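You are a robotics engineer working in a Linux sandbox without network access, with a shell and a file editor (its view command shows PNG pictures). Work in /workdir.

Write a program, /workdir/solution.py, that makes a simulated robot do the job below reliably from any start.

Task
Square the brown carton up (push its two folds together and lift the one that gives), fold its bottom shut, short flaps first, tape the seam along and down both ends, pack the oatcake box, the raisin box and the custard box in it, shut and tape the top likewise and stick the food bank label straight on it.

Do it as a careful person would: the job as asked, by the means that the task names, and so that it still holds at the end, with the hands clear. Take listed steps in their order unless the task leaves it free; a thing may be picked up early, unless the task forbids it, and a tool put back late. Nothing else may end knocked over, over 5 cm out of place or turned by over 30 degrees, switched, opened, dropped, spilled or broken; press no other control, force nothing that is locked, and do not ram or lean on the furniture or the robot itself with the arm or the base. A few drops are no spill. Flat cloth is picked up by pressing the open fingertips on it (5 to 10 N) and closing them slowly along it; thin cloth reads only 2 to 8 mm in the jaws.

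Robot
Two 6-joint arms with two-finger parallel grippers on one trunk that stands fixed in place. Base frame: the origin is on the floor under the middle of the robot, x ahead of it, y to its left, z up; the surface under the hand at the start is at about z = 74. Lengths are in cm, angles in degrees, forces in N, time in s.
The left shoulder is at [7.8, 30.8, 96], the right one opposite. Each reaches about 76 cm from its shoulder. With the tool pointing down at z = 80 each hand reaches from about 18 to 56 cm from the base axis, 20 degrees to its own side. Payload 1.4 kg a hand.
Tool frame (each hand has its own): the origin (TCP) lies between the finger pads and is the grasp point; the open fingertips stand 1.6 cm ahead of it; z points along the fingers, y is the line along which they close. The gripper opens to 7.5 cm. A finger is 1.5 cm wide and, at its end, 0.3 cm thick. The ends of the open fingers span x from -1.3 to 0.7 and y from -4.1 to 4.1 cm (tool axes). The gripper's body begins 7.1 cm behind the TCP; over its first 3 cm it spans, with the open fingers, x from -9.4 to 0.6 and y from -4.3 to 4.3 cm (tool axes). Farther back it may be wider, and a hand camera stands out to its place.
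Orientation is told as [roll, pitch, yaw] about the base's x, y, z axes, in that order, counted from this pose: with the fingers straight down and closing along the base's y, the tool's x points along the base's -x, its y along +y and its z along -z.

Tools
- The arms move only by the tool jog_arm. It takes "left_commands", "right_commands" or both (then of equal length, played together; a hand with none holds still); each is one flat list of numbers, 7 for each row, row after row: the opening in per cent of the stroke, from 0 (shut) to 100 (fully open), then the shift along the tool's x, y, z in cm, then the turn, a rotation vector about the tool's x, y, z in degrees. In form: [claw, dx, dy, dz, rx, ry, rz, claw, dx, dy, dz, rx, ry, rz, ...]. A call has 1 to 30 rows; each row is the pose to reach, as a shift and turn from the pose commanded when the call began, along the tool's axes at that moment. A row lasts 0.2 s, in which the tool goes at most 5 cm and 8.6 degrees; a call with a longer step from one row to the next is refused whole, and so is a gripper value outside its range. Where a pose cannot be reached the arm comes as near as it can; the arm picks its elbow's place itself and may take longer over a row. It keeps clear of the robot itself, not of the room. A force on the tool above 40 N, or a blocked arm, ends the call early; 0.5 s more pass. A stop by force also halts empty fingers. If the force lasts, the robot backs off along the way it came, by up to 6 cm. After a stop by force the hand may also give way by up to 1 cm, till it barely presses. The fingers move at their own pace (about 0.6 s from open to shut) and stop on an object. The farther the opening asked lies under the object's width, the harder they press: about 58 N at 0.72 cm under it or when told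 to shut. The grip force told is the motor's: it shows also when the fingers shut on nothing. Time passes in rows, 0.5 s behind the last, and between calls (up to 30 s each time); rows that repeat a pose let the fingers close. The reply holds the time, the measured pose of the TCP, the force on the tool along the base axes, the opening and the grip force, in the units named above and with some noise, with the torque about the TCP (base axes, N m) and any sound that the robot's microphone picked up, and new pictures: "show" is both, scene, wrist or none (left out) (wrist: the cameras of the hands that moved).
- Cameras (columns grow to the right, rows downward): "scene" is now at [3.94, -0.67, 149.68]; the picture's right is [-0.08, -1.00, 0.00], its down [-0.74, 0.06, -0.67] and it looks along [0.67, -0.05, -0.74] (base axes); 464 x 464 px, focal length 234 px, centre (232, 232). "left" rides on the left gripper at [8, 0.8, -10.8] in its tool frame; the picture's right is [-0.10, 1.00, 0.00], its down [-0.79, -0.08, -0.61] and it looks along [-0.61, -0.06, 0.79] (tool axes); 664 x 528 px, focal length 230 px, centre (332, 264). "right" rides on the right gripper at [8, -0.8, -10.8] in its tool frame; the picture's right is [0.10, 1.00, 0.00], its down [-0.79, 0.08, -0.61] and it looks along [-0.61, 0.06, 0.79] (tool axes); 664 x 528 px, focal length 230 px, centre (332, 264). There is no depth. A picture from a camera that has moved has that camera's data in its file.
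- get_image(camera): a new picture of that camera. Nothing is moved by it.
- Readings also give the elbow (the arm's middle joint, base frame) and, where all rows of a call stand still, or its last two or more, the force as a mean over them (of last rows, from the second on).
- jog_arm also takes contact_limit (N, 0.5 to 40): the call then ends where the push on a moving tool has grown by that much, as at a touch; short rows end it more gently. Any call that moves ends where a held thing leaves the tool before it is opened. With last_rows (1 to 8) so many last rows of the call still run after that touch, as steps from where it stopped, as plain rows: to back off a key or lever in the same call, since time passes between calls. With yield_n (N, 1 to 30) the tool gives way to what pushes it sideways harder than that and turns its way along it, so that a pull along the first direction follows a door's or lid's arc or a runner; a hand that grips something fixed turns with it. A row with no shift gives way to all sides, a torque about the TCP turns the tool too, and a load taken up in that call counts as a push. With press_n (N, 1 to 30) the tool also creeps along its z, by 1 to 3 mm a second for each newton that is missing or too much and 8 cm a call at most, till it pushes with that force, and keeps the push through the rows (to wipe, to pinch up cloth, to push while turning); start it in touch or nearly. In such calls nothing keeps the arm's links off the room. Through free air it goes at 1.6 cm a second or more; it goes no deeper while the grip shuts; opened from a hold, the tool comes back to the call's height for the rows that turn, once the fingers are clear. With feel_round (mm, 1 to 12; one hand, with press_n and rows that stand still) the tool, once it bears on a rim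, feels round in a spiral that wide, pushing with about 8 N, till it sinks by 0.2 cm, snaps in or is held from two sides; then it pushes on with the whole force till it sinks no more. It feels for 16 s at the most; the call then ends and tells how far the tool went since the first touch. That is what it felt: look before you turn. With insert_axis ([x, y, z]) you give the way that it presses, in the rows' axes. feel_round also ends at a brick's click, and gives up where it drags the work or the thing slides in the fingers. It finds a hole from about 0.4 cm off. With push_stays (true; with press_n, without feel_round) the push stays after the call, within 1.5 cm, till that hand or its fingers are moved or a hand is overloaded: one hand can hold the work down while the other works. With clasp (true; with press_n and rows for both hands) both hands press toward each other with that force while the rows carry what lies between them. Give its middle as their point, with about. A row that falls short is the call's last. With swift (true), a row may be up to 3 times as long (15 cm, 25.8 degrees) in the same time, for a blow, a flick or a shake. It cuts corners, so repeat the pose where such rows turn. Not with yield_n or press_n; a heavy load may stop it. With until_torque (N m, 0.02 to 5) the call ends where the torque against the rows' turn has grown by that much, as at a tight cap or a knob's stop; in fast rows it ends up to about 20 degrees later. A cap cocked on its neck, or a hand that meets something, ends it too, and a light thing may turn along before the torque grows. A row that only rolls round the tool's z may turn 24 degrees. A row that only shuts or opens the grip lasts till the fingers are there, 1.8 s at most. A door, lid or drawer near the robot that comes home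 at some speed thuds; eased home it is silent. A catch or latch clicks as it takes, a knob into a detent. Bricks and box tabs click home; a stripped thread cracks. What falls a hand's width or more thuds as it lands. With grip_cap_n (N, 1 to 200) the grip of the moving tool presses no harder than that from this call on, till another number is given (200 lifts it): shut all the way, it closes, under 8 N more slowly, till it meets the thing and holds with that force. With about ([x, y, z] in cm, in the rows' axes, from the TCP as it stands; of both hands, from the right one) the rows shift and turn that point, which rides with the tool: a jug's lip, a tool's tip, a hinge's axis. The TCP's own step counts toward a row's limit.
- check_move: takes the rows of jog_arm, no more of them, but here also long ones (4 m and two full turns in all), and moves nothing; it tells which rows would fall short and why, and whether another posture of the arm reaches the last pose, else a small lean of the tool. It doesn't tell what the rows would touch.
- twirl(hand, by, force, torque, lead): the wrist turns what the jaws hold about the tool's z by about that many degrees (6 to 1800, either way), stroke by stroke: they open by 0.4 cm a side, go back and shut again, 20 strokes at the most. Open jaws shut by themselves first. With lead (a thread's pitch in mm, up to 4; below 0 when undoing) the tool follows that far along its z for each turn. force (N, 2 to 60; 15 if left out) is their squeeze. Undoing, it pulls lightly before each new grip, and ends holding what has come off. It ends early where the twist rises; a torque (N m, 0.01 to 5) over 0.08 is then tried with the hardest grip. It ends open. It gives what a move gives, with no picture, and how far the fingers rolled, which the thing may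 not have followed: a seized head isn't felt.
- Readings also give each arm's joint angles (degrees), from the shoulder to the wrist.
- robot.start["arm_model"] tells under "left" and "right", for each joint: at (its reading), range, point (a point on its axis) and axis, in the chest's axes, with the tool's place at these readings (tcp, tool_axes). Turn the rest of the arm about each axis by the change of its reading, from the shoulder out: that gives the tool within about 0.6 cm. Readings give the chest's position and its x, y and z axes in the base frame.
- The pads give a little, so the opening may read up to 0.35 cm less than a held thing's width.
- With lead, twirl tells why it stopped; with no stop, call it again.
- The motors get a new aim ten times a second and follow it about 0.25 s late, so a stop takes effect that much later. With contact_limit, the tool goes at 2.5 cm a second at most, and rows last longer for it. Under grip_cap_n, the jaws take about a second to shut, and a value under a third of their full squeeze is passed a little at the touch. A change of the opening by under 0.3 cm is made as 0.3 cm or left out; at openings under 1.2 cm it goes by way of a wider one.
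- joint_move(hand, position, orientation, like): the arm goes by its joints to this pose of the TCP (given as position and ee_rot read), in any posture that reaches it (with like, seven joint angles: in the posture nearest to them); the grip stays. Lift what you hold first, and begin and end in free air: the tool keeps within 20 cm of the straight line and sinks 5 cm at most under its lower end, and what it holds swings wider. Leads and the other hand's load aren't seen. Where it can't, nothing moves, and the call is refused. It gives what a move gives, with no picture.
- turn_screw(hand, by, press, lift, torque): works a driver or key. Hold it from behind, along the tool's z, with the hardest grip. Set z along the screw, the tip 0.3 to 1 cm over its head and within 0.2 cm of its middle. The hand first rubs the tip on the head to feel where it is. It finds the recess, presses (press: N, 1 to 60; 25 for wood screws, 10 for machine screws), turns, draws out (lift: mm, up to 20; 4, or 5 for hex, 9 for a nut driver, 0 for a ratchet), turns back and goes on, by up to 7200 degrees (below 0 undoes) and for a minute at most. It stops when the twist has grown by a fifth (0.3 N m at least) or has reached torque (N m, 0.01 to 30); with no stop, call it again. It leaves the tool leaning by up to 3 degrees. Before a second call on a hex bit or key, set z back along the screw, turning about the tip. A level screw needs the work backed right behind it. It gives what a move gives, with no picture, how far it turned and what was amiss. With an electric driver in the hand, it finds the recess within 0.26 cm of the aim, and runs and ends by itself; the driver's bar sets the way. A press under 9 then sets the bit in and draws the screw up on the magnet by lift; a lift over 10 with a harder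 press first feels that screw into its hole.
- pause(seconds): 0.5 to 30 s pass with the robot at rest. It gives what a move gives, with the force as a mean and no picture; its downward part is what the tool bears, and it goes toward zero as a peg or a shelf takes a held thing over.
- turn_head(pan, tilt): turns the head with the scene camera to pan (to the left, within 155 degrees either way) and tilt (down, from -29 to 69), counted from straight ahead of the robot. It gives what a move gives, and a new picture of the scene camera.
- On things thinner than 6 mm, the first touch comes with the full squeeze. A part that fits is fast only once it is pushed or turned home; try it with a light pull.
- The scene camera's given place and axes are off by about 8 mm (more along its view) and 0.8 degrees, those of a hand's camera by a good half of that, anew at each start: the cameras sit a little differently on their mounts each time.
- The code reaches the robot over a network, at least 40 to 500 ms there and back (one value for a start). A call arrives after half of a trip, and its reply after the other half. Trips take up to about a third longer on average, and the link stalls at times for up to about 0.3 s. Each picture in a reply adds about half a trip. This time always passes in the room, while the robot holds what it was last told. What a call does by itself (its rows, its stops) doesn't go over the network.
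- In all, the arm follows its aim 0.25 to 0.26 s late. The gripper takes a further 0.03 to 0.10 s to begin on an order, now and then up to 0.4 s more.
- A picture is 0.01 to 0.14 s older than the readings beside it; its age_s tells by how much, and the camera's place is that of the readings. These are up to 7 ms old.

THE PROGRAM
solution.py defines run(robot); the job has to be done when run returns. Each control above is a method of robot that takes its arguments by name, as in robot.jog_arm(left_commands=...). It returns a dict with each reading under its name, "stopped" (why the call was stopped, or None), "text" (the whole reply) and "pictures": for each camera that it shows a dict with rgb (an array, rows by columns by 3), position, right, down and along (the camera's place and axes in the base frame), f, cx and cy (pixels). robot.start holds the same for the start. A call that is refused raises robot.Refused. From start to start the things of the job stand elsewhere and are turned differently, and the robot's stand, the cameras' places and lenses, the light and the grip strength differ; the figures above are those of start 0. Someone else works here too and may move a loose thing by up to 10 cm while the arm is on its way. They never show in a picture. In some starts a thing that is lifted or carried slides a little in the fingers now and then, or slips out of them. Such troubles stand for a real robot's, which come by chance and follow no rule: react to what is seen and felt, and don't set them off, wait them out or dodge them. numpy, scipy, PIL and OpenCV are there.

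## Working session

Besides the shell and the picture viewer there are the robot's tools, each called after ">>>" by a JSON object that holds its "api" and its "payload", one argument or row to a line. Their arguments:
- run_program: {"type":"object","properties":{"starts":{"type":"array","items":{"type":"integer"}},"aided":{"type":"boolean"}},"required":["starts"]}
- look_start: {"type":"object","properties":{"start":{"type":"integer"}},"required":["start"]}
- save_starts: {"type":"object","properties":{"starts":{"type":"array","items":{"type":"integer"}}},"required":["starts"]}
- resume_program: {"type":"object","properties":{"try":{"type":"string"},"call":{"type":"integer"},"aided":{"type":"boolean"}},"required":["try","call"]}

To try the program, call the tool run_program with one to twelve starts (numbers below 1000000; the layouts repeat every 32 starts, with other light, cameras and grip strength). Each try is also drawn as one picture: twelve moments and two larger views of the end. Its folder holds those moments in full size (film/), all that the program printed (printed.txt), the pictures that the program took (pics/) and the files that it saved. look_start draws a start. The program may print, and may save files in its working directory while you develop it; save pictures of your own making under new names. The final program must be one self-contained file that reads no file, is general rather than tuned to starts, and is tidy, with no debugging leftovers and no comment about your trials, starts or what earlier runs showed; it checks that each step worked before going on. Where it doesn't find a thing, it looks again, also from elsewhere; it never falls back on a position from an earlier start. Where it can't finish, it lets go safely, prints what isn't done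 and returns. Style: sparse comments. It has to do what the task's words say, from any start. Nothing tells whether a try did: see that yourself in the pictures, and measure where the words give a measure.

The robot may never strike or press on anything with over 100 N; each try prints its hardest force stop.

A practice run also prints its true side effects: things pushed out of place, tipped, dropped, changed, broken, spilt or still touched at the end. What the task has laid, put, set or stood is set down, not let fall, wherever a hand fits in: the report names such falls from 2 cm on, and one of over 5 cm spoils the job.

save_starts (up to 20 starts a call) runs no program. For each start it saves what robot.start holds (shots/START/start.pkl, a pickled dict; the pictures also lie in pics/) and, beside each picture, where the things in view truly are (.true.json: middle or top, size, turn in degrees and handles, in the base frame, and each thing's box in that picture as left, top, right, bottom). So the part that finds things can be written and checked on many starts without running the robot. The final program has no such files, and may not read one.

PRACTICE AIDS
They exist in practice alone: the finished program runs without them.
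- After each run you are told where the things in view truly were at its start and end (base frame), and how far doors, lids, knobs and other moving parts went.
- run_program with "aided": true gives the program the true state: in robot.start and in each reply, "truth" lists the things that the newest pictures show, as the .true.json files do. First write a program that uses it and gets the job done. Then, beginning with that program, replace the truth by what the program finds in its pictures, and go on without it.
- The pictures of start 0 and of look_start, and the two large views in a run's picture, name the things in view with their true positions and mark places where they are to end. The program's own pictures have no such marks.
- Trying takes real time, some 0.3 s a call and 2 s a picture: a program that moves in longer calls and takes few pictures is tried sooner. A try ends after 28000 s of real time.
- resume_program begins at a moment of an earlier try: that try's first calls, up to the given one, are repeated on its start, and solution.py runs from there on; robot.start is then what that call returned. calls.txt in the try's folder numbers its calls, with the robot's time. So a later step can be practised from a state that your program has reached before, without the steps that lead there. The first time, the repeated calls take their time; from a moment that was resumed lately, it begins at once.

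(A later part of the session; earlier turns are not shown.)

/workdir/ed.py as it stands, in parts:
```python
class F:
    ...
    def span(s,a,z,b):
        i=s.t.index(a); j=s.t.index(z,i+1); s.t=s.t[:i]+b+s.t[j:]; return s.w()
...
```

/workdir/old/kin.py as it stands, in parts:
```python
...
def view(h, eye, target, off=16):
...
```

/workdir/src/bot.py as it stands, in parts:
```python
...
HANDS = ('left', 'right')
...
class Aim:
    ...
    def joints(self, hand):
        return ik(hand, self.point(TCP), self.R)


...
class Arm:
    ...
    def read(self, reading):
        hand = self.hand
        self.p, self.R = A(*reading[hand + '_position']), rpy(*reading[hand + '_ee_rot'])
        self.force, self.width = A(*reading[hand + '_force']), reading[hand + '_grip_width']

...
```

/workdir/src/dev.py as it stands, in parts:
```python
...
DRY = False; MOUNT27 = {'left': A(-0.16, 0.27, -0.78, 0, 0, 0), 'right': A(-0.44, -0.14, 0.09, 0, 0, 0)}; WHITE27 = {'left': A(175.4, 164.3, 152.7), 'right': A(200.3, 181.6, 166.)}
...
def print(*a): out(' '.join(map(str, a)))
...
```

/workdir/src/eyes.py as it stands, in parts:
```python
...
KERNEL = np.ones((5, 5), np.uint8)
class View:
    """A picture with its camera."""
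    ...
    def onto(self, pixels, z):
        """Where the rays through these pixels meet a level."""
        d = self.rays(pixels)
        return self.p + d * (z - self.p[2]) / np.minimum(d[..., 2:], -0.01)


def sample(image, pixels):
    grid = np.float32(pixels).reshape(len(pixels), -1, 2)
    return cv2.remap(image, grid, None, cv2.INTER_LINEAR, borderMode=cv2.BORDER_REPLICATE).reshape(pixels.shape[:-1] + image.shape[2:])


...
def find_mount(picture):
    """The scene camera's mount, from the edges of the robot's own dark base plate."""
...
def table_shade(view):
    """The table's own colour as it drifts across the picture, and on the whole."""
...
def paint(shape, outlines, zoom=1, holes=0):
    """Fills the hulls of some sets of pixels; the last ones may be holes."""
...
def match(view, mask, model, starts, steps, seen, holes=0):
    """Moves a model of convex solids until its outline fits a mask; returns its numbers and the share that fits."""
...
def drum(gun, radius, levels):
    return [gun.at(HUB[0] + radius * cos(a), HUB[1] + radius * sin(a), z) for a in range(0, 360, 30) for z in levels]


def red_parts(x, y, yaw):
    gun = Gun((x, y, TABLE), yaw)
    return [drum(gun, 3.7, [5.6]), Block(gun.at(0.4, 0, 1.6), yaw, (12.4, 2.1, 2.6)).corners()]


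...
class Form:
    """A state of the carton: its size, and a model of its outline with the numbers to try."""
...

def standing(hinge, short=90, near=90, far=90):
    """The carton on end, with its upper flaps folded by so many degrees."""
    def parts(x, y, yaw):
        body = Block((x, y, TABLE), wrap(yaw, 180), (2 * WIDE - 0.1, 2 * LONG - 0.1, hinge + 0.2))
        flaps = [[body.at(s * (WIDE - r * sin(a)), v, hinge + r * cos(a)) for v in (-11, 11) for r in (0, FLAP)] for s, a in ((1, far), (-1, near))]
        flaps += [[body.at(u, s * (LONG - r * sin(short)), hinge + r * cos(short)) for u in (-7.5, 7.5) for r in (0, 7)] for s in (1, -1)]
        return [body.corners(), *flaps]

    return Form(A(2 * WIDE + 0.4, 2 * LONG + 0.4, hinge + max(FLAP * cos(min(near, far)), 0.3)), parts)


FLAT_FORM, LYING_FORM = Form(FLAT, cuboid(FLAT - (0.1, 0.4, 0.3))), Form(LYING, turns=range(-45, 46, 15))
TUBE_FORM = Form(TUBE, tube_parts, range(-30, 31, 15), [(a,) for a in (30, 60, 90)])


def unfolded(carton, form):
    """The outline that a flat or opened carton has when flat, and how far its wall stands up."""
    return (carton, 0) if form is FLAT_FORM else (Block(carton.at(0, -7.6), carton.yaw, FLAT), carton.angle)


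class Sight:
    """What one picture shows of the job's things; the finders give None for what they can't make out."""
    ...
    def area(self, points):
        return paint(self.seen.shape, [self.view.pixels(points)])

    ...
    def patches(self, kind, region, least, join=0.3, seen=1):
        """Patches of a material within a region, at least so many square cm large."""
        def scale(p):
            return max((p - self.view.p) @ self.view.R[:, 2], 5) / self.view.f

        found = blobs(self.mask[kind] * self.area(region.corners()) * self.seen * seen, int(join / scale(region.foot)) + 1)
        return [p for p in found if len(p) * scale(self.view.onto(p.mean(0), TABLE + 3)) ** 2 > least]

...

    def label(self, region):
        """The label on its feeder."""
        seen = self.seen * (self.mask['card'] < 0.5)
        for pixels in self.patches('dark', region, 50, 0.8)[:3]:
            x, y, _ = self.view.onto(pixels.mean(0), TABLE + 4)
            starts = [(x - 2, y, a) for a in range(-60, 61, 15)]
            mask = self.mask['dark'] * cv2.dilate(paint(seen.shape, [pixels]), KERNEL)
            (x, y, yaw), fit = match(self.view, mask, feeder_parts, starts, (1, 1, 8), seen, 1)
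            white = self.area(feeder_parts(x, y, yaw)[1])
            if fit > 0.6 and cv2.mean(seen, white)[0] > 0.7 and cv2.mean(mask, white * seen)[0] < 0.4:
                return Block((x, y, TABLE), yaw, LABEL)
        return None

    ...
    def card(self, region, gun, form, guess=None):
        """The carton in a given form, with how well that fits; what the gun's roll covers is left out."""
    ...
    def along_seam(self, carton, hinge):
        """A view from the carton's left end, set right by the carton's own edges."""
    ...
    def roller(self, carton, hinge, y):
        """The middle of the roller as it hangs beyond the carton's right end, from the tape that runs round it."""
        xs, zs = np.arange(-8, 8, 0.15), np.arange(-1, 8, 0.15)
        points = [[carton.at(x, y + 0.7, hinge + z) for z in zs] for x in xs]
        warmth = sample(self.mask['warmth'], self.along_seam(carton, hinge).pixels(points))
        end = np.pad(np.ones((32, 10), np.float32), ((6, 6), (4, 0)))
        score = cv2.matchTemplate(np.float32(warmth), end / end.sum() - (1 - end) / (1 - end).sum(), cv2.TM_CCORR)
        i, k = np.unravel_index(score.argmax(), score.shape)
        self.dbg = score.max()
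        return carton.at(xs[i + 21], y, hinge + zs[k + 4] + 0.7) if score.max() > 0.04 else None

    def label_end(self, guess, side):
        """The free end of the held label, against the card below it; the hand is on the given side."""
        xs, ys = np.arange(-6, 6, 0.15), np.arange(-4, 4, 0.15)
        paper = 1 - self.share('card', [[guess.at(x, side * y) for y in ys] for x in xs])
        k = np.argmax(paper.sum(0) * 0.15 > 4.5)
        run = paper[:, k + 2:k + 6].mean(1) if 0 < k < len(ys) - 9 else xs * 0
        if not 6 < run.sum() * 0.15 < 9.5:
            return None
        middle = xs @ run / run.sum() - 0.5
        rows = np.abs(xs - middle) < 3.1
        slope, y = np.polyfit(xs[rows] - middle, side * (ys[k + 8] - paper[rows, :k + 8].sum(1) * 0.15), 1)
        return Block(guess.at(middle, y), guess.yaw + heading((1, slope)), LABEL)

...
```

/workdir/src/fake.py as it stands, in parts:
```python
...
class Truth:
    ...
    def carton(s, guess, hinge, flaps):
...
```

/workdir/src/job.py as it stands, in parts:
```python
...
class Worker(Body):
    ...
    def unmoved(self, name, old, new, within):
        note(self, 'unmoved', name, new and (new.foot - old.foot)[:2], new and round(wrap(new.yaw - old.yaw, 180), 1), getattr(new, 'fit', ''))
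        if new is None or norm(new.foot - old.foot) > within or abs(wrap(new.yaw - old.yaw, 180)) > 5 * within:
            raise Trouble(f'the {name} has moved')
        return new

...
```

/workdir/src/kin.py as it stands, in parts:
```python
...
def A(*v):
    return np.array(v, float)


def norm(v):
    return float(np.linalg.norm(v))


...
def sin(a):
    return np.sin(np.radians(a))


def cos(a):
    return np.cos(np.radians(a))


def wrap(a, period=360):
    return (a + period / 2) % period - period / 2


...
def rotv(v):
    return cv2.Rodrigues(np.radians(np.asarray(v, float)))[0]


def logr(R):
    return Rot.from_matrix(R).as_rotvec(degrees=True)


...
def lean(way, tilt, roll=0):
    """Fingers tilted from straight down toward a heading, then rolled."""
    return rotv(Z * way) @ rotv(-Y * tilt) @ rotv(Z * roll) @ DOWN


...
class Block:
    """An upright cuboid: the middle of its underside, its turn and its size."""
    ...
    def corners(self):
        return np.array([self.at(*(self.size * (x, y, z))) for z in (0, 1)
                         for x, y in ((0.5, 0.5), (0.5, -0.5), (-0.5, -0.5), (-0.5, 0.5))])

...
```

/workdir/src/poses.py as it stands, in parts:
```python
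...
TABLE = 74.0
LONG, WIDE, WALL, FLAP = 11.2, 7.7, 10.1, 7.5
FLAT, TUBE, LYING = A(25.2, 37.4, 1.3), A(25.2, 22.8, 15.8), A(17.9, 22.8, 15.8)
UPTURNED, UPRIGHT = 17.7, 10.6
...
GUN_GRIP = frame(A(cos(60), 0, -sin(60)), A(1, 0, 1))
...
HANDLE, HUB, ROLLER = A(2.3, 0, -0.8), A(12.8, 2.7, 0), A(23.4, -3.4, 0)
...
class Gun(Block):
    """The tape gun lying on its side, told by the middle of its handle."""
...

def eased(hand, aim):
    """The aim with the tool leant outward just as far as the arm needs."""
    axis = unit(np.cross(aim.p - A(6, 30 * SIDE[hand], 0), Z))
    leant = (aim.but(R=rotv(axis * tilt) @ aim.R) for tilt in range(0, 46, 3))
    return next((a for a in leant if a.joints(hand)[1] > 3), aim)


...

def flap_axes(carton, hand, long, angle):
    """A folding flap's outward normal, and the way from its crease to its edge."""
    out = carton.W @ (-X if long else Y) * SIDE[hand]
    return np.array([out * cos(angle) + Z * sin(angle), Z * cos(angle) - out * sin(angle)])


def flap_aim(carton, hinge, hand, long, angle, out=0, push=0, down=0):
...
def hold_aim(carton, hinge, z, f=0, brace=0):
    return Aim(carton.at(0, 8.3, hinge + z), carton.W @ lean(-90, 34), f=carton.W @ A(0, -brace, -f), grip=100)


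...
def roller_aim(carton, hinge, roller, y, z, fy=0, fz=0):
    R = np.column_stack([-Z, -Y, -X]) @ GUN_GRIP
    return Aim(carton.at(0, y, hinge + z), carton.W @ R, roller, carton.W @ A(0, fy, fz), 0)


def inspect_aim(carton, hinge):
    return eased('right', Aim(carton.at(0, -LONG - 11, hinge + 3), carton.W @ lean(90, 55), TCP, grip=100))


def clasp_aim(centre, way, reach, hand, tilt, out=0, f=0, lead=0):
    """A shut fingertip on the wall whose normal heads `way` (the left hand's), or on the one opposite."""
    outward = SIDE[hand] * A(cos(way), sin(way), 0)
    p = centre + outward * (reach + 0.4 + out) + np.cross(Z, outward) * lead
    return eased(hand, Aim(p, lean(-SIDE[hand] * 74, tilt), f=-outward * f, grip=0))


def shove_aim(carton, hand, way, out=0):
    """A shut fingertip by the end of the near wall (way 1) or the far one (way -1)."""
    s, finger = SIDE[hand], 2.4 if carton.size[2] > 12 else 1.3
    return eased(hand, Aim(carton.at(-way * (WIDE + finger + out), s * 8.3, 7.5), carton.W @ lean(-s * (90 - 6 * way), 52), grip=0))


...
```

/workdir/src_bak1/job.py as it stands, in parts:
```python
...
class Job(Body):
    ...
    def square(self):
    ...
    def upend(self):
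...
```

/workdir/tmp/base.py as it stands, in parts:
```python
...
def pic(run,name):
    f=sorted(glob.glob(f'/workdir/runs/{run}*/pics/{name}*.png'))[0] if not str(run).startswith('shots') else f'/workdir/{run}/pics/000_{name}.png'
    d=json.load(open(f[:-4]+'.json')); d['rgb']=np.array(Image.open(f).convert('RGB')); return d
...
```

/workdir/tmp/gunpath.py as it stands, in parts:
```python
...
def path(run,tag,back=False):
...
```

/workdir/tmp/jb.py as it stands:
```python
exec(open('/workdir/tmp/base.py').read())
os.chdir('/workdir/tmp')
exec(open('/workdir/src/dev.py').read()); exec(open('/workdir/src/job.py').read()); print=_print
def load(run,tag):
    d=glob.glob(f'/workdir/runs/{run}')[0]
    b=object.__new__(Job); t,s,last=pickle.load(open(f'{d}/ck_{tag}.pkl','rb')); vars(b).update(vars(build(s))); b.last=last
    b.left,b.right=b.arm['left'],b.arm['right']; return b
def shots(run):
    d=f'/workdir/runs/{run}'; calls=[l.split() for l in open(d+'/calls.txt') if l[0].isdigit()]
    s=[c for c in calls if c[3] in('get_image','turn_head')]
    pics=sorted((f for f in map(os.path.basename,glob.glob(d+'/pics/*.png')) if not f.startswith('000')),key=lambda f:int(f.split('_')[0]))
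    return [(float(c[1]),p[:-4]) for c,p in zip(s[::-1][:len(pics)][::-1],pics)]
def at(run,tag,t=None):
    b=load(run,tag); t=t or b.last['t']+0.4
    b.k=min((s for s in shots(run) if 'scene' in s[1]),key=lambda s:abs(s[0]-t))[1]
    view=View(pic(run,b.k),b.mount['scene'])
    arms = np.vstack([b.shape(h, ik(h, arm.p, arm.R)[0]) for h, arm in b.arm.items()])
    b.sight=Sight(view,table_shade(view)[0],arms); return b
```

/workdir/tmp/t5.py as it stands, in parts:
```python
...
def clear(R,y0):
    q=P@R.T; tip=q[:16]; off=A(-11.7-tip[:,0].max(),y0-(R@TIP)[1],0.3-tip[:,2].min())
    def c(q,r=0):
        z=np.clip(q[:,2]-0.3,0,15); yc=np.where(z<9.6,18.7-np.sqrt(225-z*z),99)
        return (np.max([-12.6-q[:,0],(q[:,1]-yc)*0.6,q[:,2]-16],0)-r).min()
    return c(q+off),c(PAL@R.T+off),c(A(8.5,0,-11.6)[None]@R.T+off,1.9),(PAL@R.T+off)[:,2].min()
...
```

View /workdir/tmp/m.png

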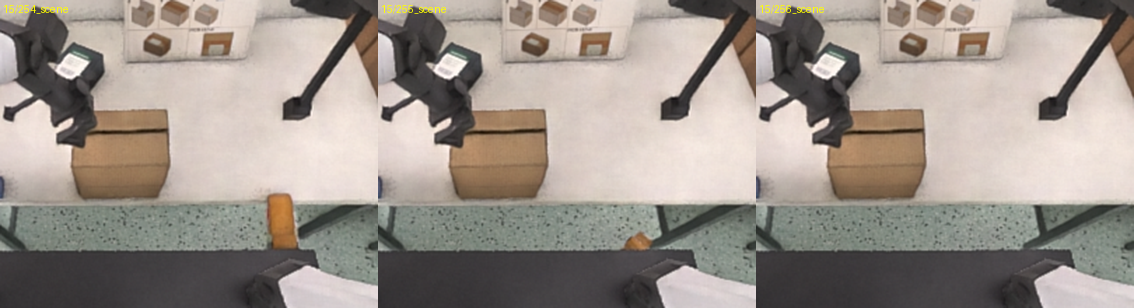

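```bash
cd /workdir && cp -r src src_bak130 && python3 - <<'E'
exec(open('/workdir/tmp/jb.py').read())
import collections
for d in sorted(glob.glob('/workdir/runs/127_*')+glob.glob('/workdir/runs/119_*')):
    w=collections.defaultdict(lambda:[0,0]); out_=[]
    for l in open(d+'/full.txt'):
        if l.startswith(('== ','fold_')) and w: out_.append(l.split()[1][:6]+':'+' '.join(f'{k}{v[0]:.1f}/{v[1]:.1f}' for k,v in w.items())); w.clear()
        m=re.match(r'\[(crs|crease) t\d+\] (\d+) (\S+) \S+ \S+ \[(.*?)\].*Le\[(.*?)\] Re\[(.*?)\]',l)
        if m:
            a=int(m[2]); c=Block((0,0,0),0,(1,1,1)); E={h:A(*map(float,e.split())) for h,e in zip(HANDS,(m[5],m[6]))}
            L=m[1]=='crease'; hs=HANDS if len(m[4].split())==2 else ['left'] if not L else [min(HANDS,key=lambda h:abs(flap_axes(c,h,L,a)[0]@E[h]-float(m[3])))]
            for h in hs:
                r=flap_axes(c,h,L,a)[1]@E[h]; k='' if a<100 else 'deep'; w[k]=[min(w[k][0],r),max(w[k][1],r)]
    print(os.path.basename(d)[:3],d.split('start')[1],' | '.join(out_))
roller=GUN_GRIP.T @ (ROLLER - HANDLE)
for x in (44,47,49,51,53):
  for hinge in (UPTURNED,UPRIGHT):
    c=Block((x,-1,TABLE),0,(15.8,22.8,hinge+4.5))
    print(x,hinge,'hold',round(hold_aim(c,hinge,0.4).joints('left')[1]),round(hold_aim(c,hinge,8).joints('left')[1]),'roll',[round(roller_aim(c,hinge,roller,y,z).joints('right')[1]) for y,z in ((-16,-6),(-16,4),(3,1),(2,5))],'insp',round(inspect_aim(c,hinge).joints('right')[1]),
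      'clasp',[round(min(clasp_aim(c.at(z=hinge-2.8),w,r,h,40,o).joints(h)[1] for h in HANDS for o in (0,3.5))) for w in (45,90,135) for r in (LONG,WIDE)],'shove',[round(shove_aim(c,h,-1,3).joints(h)[1]) for h in HANDS], round(norm(logr(shove_aim(c,'left',-1,3).R.T@lean(-96,52)))))
for y in (-7,-4,3,5,7):
  for x in (36,42,45):
    c=Block((x,y,TABLE),0,(15.8,22.8,25)); print(x,y,[round(min(flap_aim(c,UPTURNED,h,False,a,o).joints(h)[1] for a,o in ((0,3),(0,0),(45,0),(90,0),(159,0),(40,4)))) for h in HANDS],end='; ')
E
```

```text
119 1 short1:-1.2/0.1 deep-0.6/0.2 | long1:-0.7/1.1 | short2:-1.2/0.6 deep-0.6/0.1 | long2:-0.5/0.1
119 12 short1:-1.0/0.2 deep-0.5/0.1 | long1:-3.6/0.7
119 17 short1:-1.4/0.3 deep-0.7/0.2 | long1:-0.6/1.1 | short2:-1.2/0.3 deep-0.5/0.0 | long2:-0.5/0.1
119 2 short1:-1.1/0.1 deep-0.6/0.0 | long1:-0.6/0.3 | short2:-0.9/0.2 deep-0.6/0.1 | long2:-0.5/0.1
119 20 short1:-1.3/0.2 deep-0.7/0.1 | long1:-0.8/0.9 | short2:-0.9/0.3 deep-0.6/0.0 | long2:-0.5/0.2
119 22 short1:-1.3/0.2 deep-0.8/0.1 | a:-3.1/0.8 | long1:-3.4/0.6
119 25 short1:-1.2/0.3 deep-0.6/0.1 | long1:-0.4/0.5 | short2:-1.4/0.6 deep-0.6/0.0 | long2:-0.6/0.9
119 26 short1:-0.9/0.7 deep-0.6/0.1 | long1:-0.7/0.3 | short2:-1.1/0.3 deep-0.5/0.0 | long2:-0.6/0.1
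119 29 short1:-2.2/0.3 deep-0.7/0.1 | a:-0.2/2.1 | a:-3.1/0.5 | a:-3.1/0.4 | a:-3.2/0.3
119 30 short1:-1.2/0.2 deep-0.9/0.1 | long1:-1.1/0.2
119 4 
119 9 short1:-1.3/0.3 deep-0.6/0.1 | long1:-1.0/1.3 | short2:-0.9/0.2 deep-0.7/0.0 | long2:-0.8/0.4
127 10 short1:-1.1/0.1 deep-0.6/0.1 | long1:-0.6/0.6 | short2:-0.9/0.3 deep-0.6/0.1 | long2:-0.7/0.3
127 11 short1:-1.0/0.2 deep-0.6/0.0 | long1:-0.4/0.3 | short2:-0.9/0.2 deep-0.6/0.0 | long2:-0.6/0.5
127 14 short1:-0.9/0.3 deep-0.6/0.1 | long1:-2.0/0.7 | short2:-1.0/0.2 deep-0.6/0.0 | long2:-0.7/1.0
127 15 short1:-0.9/0.4 deep-0.7/0.0 | long1:-0.4/0.5
127 16 short1:-1.3/0.4 deep-0.6/0.0 | long1:-0.4/1.2 | short2:-1.2/0.2 deep-0.4/0.1 | long2:-0.4/0.6
127 18 short1:-1.0/0.1 deep-0.7/0.1 | long1:-1.0/0.4
127 29 short1:-2.1/0.2 deep-0.8/0.0 | long1:-0.6/1.3 | short2:-1.8/0.5 deep-0.4/0.1 | long2:-3.5/1.1
127 3 
127 30 
127 4 short1:-1.2/0.3 deep-0.6/0.2 | long1:-0.7/0.8 | short2:-1.8/0.2 deep-0.5/0.1 | long2:-0.5/1.3
127 6 short1:-1.6/0.5 deep-1.8/0.2 | long1:-0.8/1.4 | short2:-4.0/0.4 deep-4.1/0.0 | a:-2.8/0.4 | a:-2.4/1.9 | a:-2.7/0.4 | a:-2.2/2.4
127 7 short1:-1.0/0.3 deep-0.4/0.1 | long1:-0.4/1.0 | short2:-0.9/0.3 deep-0.5/0.1 | a:-3.5/1.6 | a:-2.7/0.6 | a:-2.9/1.4 | a:-2.9/0.5
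44 17.7 hold 25 13 roll [53, 28, 13, 6] insp 12 clasp [15, 21, 45, 43, 16, 22] shove [4, 4] 3
44 10.6 hold 34 25 roll [47, 46, 28, 22] insp 17 clasp [22, 27, 52, 50, 22, 28] shove [4, 4] 3
47 17.7 hold 18 6 roll [48, 24, 9, 2] insp 9 clasp [7, 13, 37, 35, 8, 14] shove [5, 5] 12
47 10.6 hold 26 17 roll [53, 41, 24, 18] insp 18 clasp [13, 19, 44, 42, 14, 20] shove [5, 5] 12
49 17.7 hold 12 1 roll [44, 21, 7, -4] insp 6 clasp [5, 7, 31, 30, 6, 8] shove [6, 6] 18
49 10.6 hold 20 12 roll [57, 38, 21, 15] insp 18 clasp [7, 13, 38, 36, 8, 14] shove [6, 6] 18
51 17.7 hold 7 -14 roll [40, 17, 4, -14] insp 7 clasp [4, 5, 26, 24, 4, 6] shove [6, 6] 24
51 10.6 hold 15 7 roll [54, 34, 17, 11] insp 16 clasp [5, 7, 33, 31, 6, 8] shove [6, 6] 24
53 17.7 hold 2 -14 roll [36, 14, 0, -14] insp 8 clasp [4, 4, 20, 19, 5, 5] shove [6, 3] 30
53 10.6 hold 9 1 roll [50, 30, 14, 8] insp 11 clasp [5, 5, 27, 25, 4, 6] shove [6, 3] 30
36 -7 [18, 14]; 42 -7 [8, 9]; 45 -7 [1, 5]; 36 -4 [18, 15]; 42 -4 [10, 10]; 45 -4 [4, 6]; 36 3 [16, 18]; 42 3 [10, 11]; 45 3 [6, 5]; 36 5 [15, 18]; 42 5 [10, 10]; 45 5 [6, 4]; 36 7 [14, 18]; 42 7 [9, 8]; 45 7 [5, 1]; 
```

```bash
cd /workdir && cat ed.py && python3 - <<'E'
from ed import F
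p=F('poses')
p.r('''def eased(hand, aim):''','''class Tumbled(Gun):
    """The tape gun in any way that it can come to rest, told by its roll; a lie is its roll and pitch."""
    LIES = (0, 0), (180, 0), (90, 7), (90, -129), (90, 158)

    def __init__(self, foot, yaw, lie):
        super().__init__(foot, yaw)
        self.lie, self.axes = lie, self.W @ rotv(X * lie[0]) @ rotv(Z * lie[1])
        self.hub = self.foot + Z * (5.6 * abs(sin(lie[0])) + 2.9 * abs(cos(lie[0])))

    def at(self, x=0, y=0, z=0):
        return self.hub + self.axes @ (A(x, y, z - 2.9) - HUB)


def eased(hand, aim):''')
e=F('eyes')
e.r('''def red_parts(x, y, yaw):
    gun = Gun((x, y, TABLE), yaw)
    return [drum(gun, 3.7, [5.6]), Block(gun.at(0.4, 0, 1.6), yaw, (12.4, 2.1, 2.6)).corners()]
''','''def handle(gun):
    return [gun.at(*corner) for corner in product((-5.8, 6.6), (-1.05, 1.05), (1.6, 4.2))]


def red_parts(x, y, yaw):
    gun = Gun((x, y, TABLE), yaw)
    return [drum(gun, 3.7, [5.6]), handle(gun)]


def gun_parts(gun):
    """The handle, the roll, and the tape on its way to the roller."""
    return [handle(gun), drum(gun, 5.5, (0.6, 5.3)), [gun.at(x, y, z) for x, y in ((17.1, 6.1), (24.3, -3), (22.8, -4.4)) for z in (0.6, 5.3)]]
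''')
e.r('''    def label(self, region):''','''    def tumbled_gun(self, region, carton):
        """The gun after a fall, by its whole outline and by where it shows red."""
        def fitted(lie):
            def model(x, y, yaw):
                return gun_parts(Tumbled((x, y, TABLE), yaw, lie))

            starts = [(*(middle + rotv(Z * yaw) @ X * by)[:2], yaw) for yaw in range(0, 360, 15) for by in (-2, 2)]
            (x, y, yaw), fit = match(self.view, mask, model, starts, (1, 1, 5), seen)
            gun = Tumbled((x, y, TABLE), wrap(yaw), lie)
            facing = (self.view.p - gun.hub) @ gun.axes[:, 2] > 0
            model = self.area(handle(gun)) | self.area(drum(gun, 3.7, [5.6])) * facing
            gun.fit = fit + (model & red).sum() / max((model | red).sum(), 1) / 2
            return gun

        seen = self.seen * (1 - cv2.dilate(self.area(carton.corners()), KERNEL))
        self.mask['gun'] = np.maximum(self.mask['red'], self.mask['card'])
        for pixels in self.patches('gun', region, 30, 2, seen)[:2]:
            near = cv2.dilate(paint(seen.shape, [pixels]), KERNEL) * seen
            mask, red = self.mask['gun'] * near, (self.mask['red'] > 0.5) & near
            middle = self.view.onto(pixels.mean(0), TABLE + 5.5)
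            gun = max(map(fitted, Tumbled.LIES), key=lambda gun: gun.fit)
            self.dbg = [(g.lie, round(g.fit, 2)) for g in map(fitted, Tumbled.LIES)] if DRY else 0
            if gun.fit > 0.7:
                return gun
        return None

    def label(self, region):''')
e.span('''        xs, zs = np.arange(-8, 8, 0.15), np.arange(-1, 8, 0.15)''','''    def label_end(''','''        view, xs, zs = self.along_seam(carton, hinge), np.arange(-8, 8, 0.15), np.arange(-1, 8, 0.15)
        warmth = sample(self.mask['warmth'], view.pixels([[carton.at(x, y + 0.7, hinge + z) for z in zs] for x in xs]))
        end = np.pad(np.ones((32, 10), np.float32), ((6, 6), (4, 0)))
        score = cv2.matchTemplate(np.float32(warmth), end / end.sum() - (1 - end) / (1 - end).sum(), cv2.TM_CCORR)
        i, k = np.unravel_index(score.argmax(), score.shape)
        if score.max() < 0.04:
            return None
        return carton.at(xs[i + 21] - self.seam(view, carton, hinge, y + 0.7), y, hinge + zs[k + 4] + 0.7)

    def seam(self, view, carton, hinge, beyond):
        """How far aside the dark line of the seam heads, by the time it is beyond the right end."""
        xs = np.arange(-2.6, 2.7, 0.1)
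        lines = [[carton.at(x * (LONG - y) / (LONG - beyond), y, hinge + 0.2) for y in np.arange(-10, -3.9, 0.25)] for x in xs]
        light = sample(self.mask['light'], view.pixels(lines)).mean(1)
        dip = 1 - light[6:-6] / np.minimum(light[:-12], light[12:])
        return xs[dip.argmax() + 6] * (dip.max() > 0.06)

''')
e.span('''def standing(hinge''','''FLAT_FORM, LYING_FORM''','''def standing(hinge, short=90, near=90, far=90):
    """The carton on end, with its upper flaps folded by so many degrees."""
    def parts(x, y, yaw):
        body = Block((x, y, TABLE), wrap(yaw, 180), (2 * WIDE - 0.1, 2 * LONG - 0.1, hinge + 0.2))
        flaps = [[body.at(s * (WIDE - r * sin(a)), v, hinge + r * cos(a)) for v in (-11, 11) for r in (0, FLAP)] for s, a in ((1, far), (-1, near))]
        flaps += [[body.at(u, s * (LONG - r * sin(short)), hinge + r * cos(short)) for u in (-7.5, 7.5) for r in (0, 7)] for s in (1, -1)]
        return [body.corners(), *flaps]

    return Form(A(2 * WIDE + 0.4, 2 * LONG + 0.4, hinge + max(FLAP * cos(min(near, far)), 0.3)), parts)


def limp_parts(x, y, yaw, skew):
    """The carton on end with all its flaps out, when nothing holds it square."""
    body = Block((x, y, TABLE), yaw, TUBE)
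    return [[corner(body, skew, u, v) + Z * z for u in (1, -1) for v in (1, -1) for z in (0, UPTURNED + FLAP - 0.2)]]


''')
e.r('''

def unfolded(''','''LIMP_FORM = Form(standing(UPTURNED, 0, 0, 0).size, limp_parts, more=[(0,), (20,), (-20,)])


def unfolded(''')
p.r('''def flap_axes(''','''def corner(carton, skew, far, left):
    """The foot of one corner of the standing carton, with its end walls so many degrees out of square."""
    return carton.at(far * WIDE * cos(skew), left * LONG + far * WIDE * sin(skew))


def flap_axes(''')
E
grep -n "LIMP_FORM" -B3 -A3 src/eyes.py | head -12; cat > tmp/t1.py <<'E'
exec(open('/workdir/tmp/jb.py').read()); DRY=True
import time
def S(run,t):
    k=min((s for s in shots(run) if 'scene' in s[1]),key=lambda s:abs(s[0]-t))[1]; P=pic(run,k); v=View(P,find_mount(P)); return Sight(v,table_shade(v)[0])
for run,t,c,h in (('129_start11',44,(45,-18),1),('129_start15',48,(49,-9),1),('129_start18',30,(39,-19),1),('119_start22',1091,(39,-1),18),('119_start17',442,(39,-1),22),('096_start0',1066,(39,-1),11),('119_start17',1205,(39,-1),11),('108_start21',981,(42,-1),11),('101_start18',510,(37,-1),18)):
    s=S(run,t); t0=time.time(); g=s.tumbled_gun(Block((50,-45,TABLE),0,(60,66,5)),Block((*c,TABLE),0,FLAT if h==1 else (16,23,h)))
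    print(run,g and (g.foot[:2],round(g.yaw),g.lie),s.dbg,round(time.time()-t0,1))
for run,t in (('127_start3',266),('127_start3',304),('127_start3',366),*((f'127_start{s}',load(f'127_start{s}','upend').last['t']) for s in (4,6,7,10,11,14,15,16,18,29))):
    s=S(run,t); t0=time.time(); c=s.card(Block((45,0,TABLE),0,(50,50,5)),None,LIMP_FORM)
    print(run,c.foot[:2],round(c.yaw,1),round(c.angle,1),round(c.fit,3),re.search(r'== upend.*?\[unmoved.*?\n',open(f'/workdir/runs/{run}/full.txt').read(),re.S)[0][-14:-1],round(time.time()-t0,1))
E
python3 tmp/t1.py | sed 's/np.float64//g'
```

```text
class F:
    def __init__(s,n): s.p=f'/workdir/src/{n}.py'; s.t=open(s.p).read()
    def r(s,a,b):
        assert s.t.count(a)==1,(s.t.count(a),a); s.t=s.t.replace(a,b); return s.w()
    def span(s,a,z,b):
        i=s.t.index(a); j=s.t.index(z,i+1); s.t=s.t[:i]+b+s.t[j:]; return s.w()
    def w(s): open(s.p,'w').write(s.t); return s
248-
249-FLAT_FORM, LYING_FORM = Form(FLAT, cuboid(FLAT - (0.1, 0.4, 0.3))), Form(LYING, turns=range(-45, 46, 15))
250-TUBE_FORM = Form(TUBE, tube_parts, range(-30, 31, 15), [(a,) for a in (30, 60, 90)])
251:LIMP_FORM = Form(standing(UPTURNED, 0, 0, 0).size, limp_parts, more=[(0,), (20,), (-20,)])
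252-
253-
254-def unfolded(carton, form):
129_start11 None [((0, 0), (0.22)), ((180, 0), (0.22)), ((90, 7), (0.26)), ((90, -129), (0.29)), ((90, 158), (0.29))] 2.3
129_start15 None [((0, 0), (0.59)), ((180, 0), (0.55)), ((90, 7), (0.55)), ((90, -129), (0.6)), ((90, 158), (0.59))] 1.5
129_start18 (array([ 48.2, -28.6]), -65, (90, 158)) [((0, 0), (0.78)), ((180, 0), (0.92)), ((90, 7), (1.0)), ((90, -129), (0.92)), ((90, 158), (1.05))] 1.4
119_start22 (array([ 35.5, -25.6]), 80, (0, 0)) [((0, 0), (1.26)), ((180, 0), (0.63)), ((90, 7), (0.78)), ((90, -129), (0.92)), ((90, 158), (0.77))] 1.1
119_start17 (array([ 42.8, -45.5]), 45, (0, 0)) [((0, 0), (1.35)), ((180, 0), (0.88)), ((90, 7), (0.8)), ((90, -129), (0.62)), ((90, 158), (0.99))] 1.1
096_start0 (array([ 52.3, -40.7]), 87, (0, 0)) [((0, 0), (1.33)), ((180, 0), (0.65)), ((90, 7), (0.69)), ((90, -129), (0.96)), ((90, 158), (0.83))] 1.2
119_start17 (array([ 57.7, -42.3]), 95, (0, 0)) [((0, 0), (1.13)), ((180, 0), (0.55)), ((90, 7), (0.64)), ((90, -129), (0.83)), ((90, 158), (0.69))] 1.1
108_start21 (array([ 59. , -40.6]), 99, (0, 0)) [((0, 0), (1.29)), ((180, 0), (0.68)), ((90, 7), (0.63)), ((90, -129), (0.96)), ((90, 158), (0.79))] 1.0
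101_start18 (array([ 56.5, -43.8]), 90, (0, 0)) [((0, 0), (1.13)), ((180, 0), (0.69)), ((90, 7), (0.64)), ((90, -129), (0.79)), ((90, 158), (0.48))] 1.2
127_start3 [40.9  1.1] -0.4 -13.5 0.986 ] ftf=2 lw=77 0.1
127_start3 [41.9 -1.2] 33.0 -27.5 0.992 ] ftf=2 lw=77 0.0
127_start3 [41.6 -1.1] 33.7 -27.4 0.992 ] ftf=2 lw=77 0.1
127_start4 [39.6  0.4] 1.9 -2.2 0.991 ] ftf=2 lw=87 0.1
127_start6 [38.9 -0.7] 0.0 -1.1 0.992 .  0. ] lw=88 0.1
127_start7 [41.3 -0.2] -4.1 0.4 0.993 .2 0. ] lw=88 0.1
127_start10 [41.  -0.1] 0.0 -7.3 0.995 2 ltf=5 lw=84 0.1
127_start11 [40.   1.2] 1.5 0.6 0.993 .1 0. ] ftf=2 0.1
127_start14 [39.  -0.8] 0.0 0.1 0.982 3 -0.2] lw=91 0.1
127_start15 [42.3 -1.9] 5.3 5.2 0.991 .1 0.5] lw=99 0.1
127_start16 [41.1 -0.1] 1.1 -1.5 0.999 1 -0.1] lw=88 0.1
127_start18 [39.8  1. ] -0.7 4.2 0.986 .2 0.1] ftf=2 0.1
127_start29 [38.6 -0.2] 0.0 -5.6 0.995 . -0.1] lw=83 0.1
```

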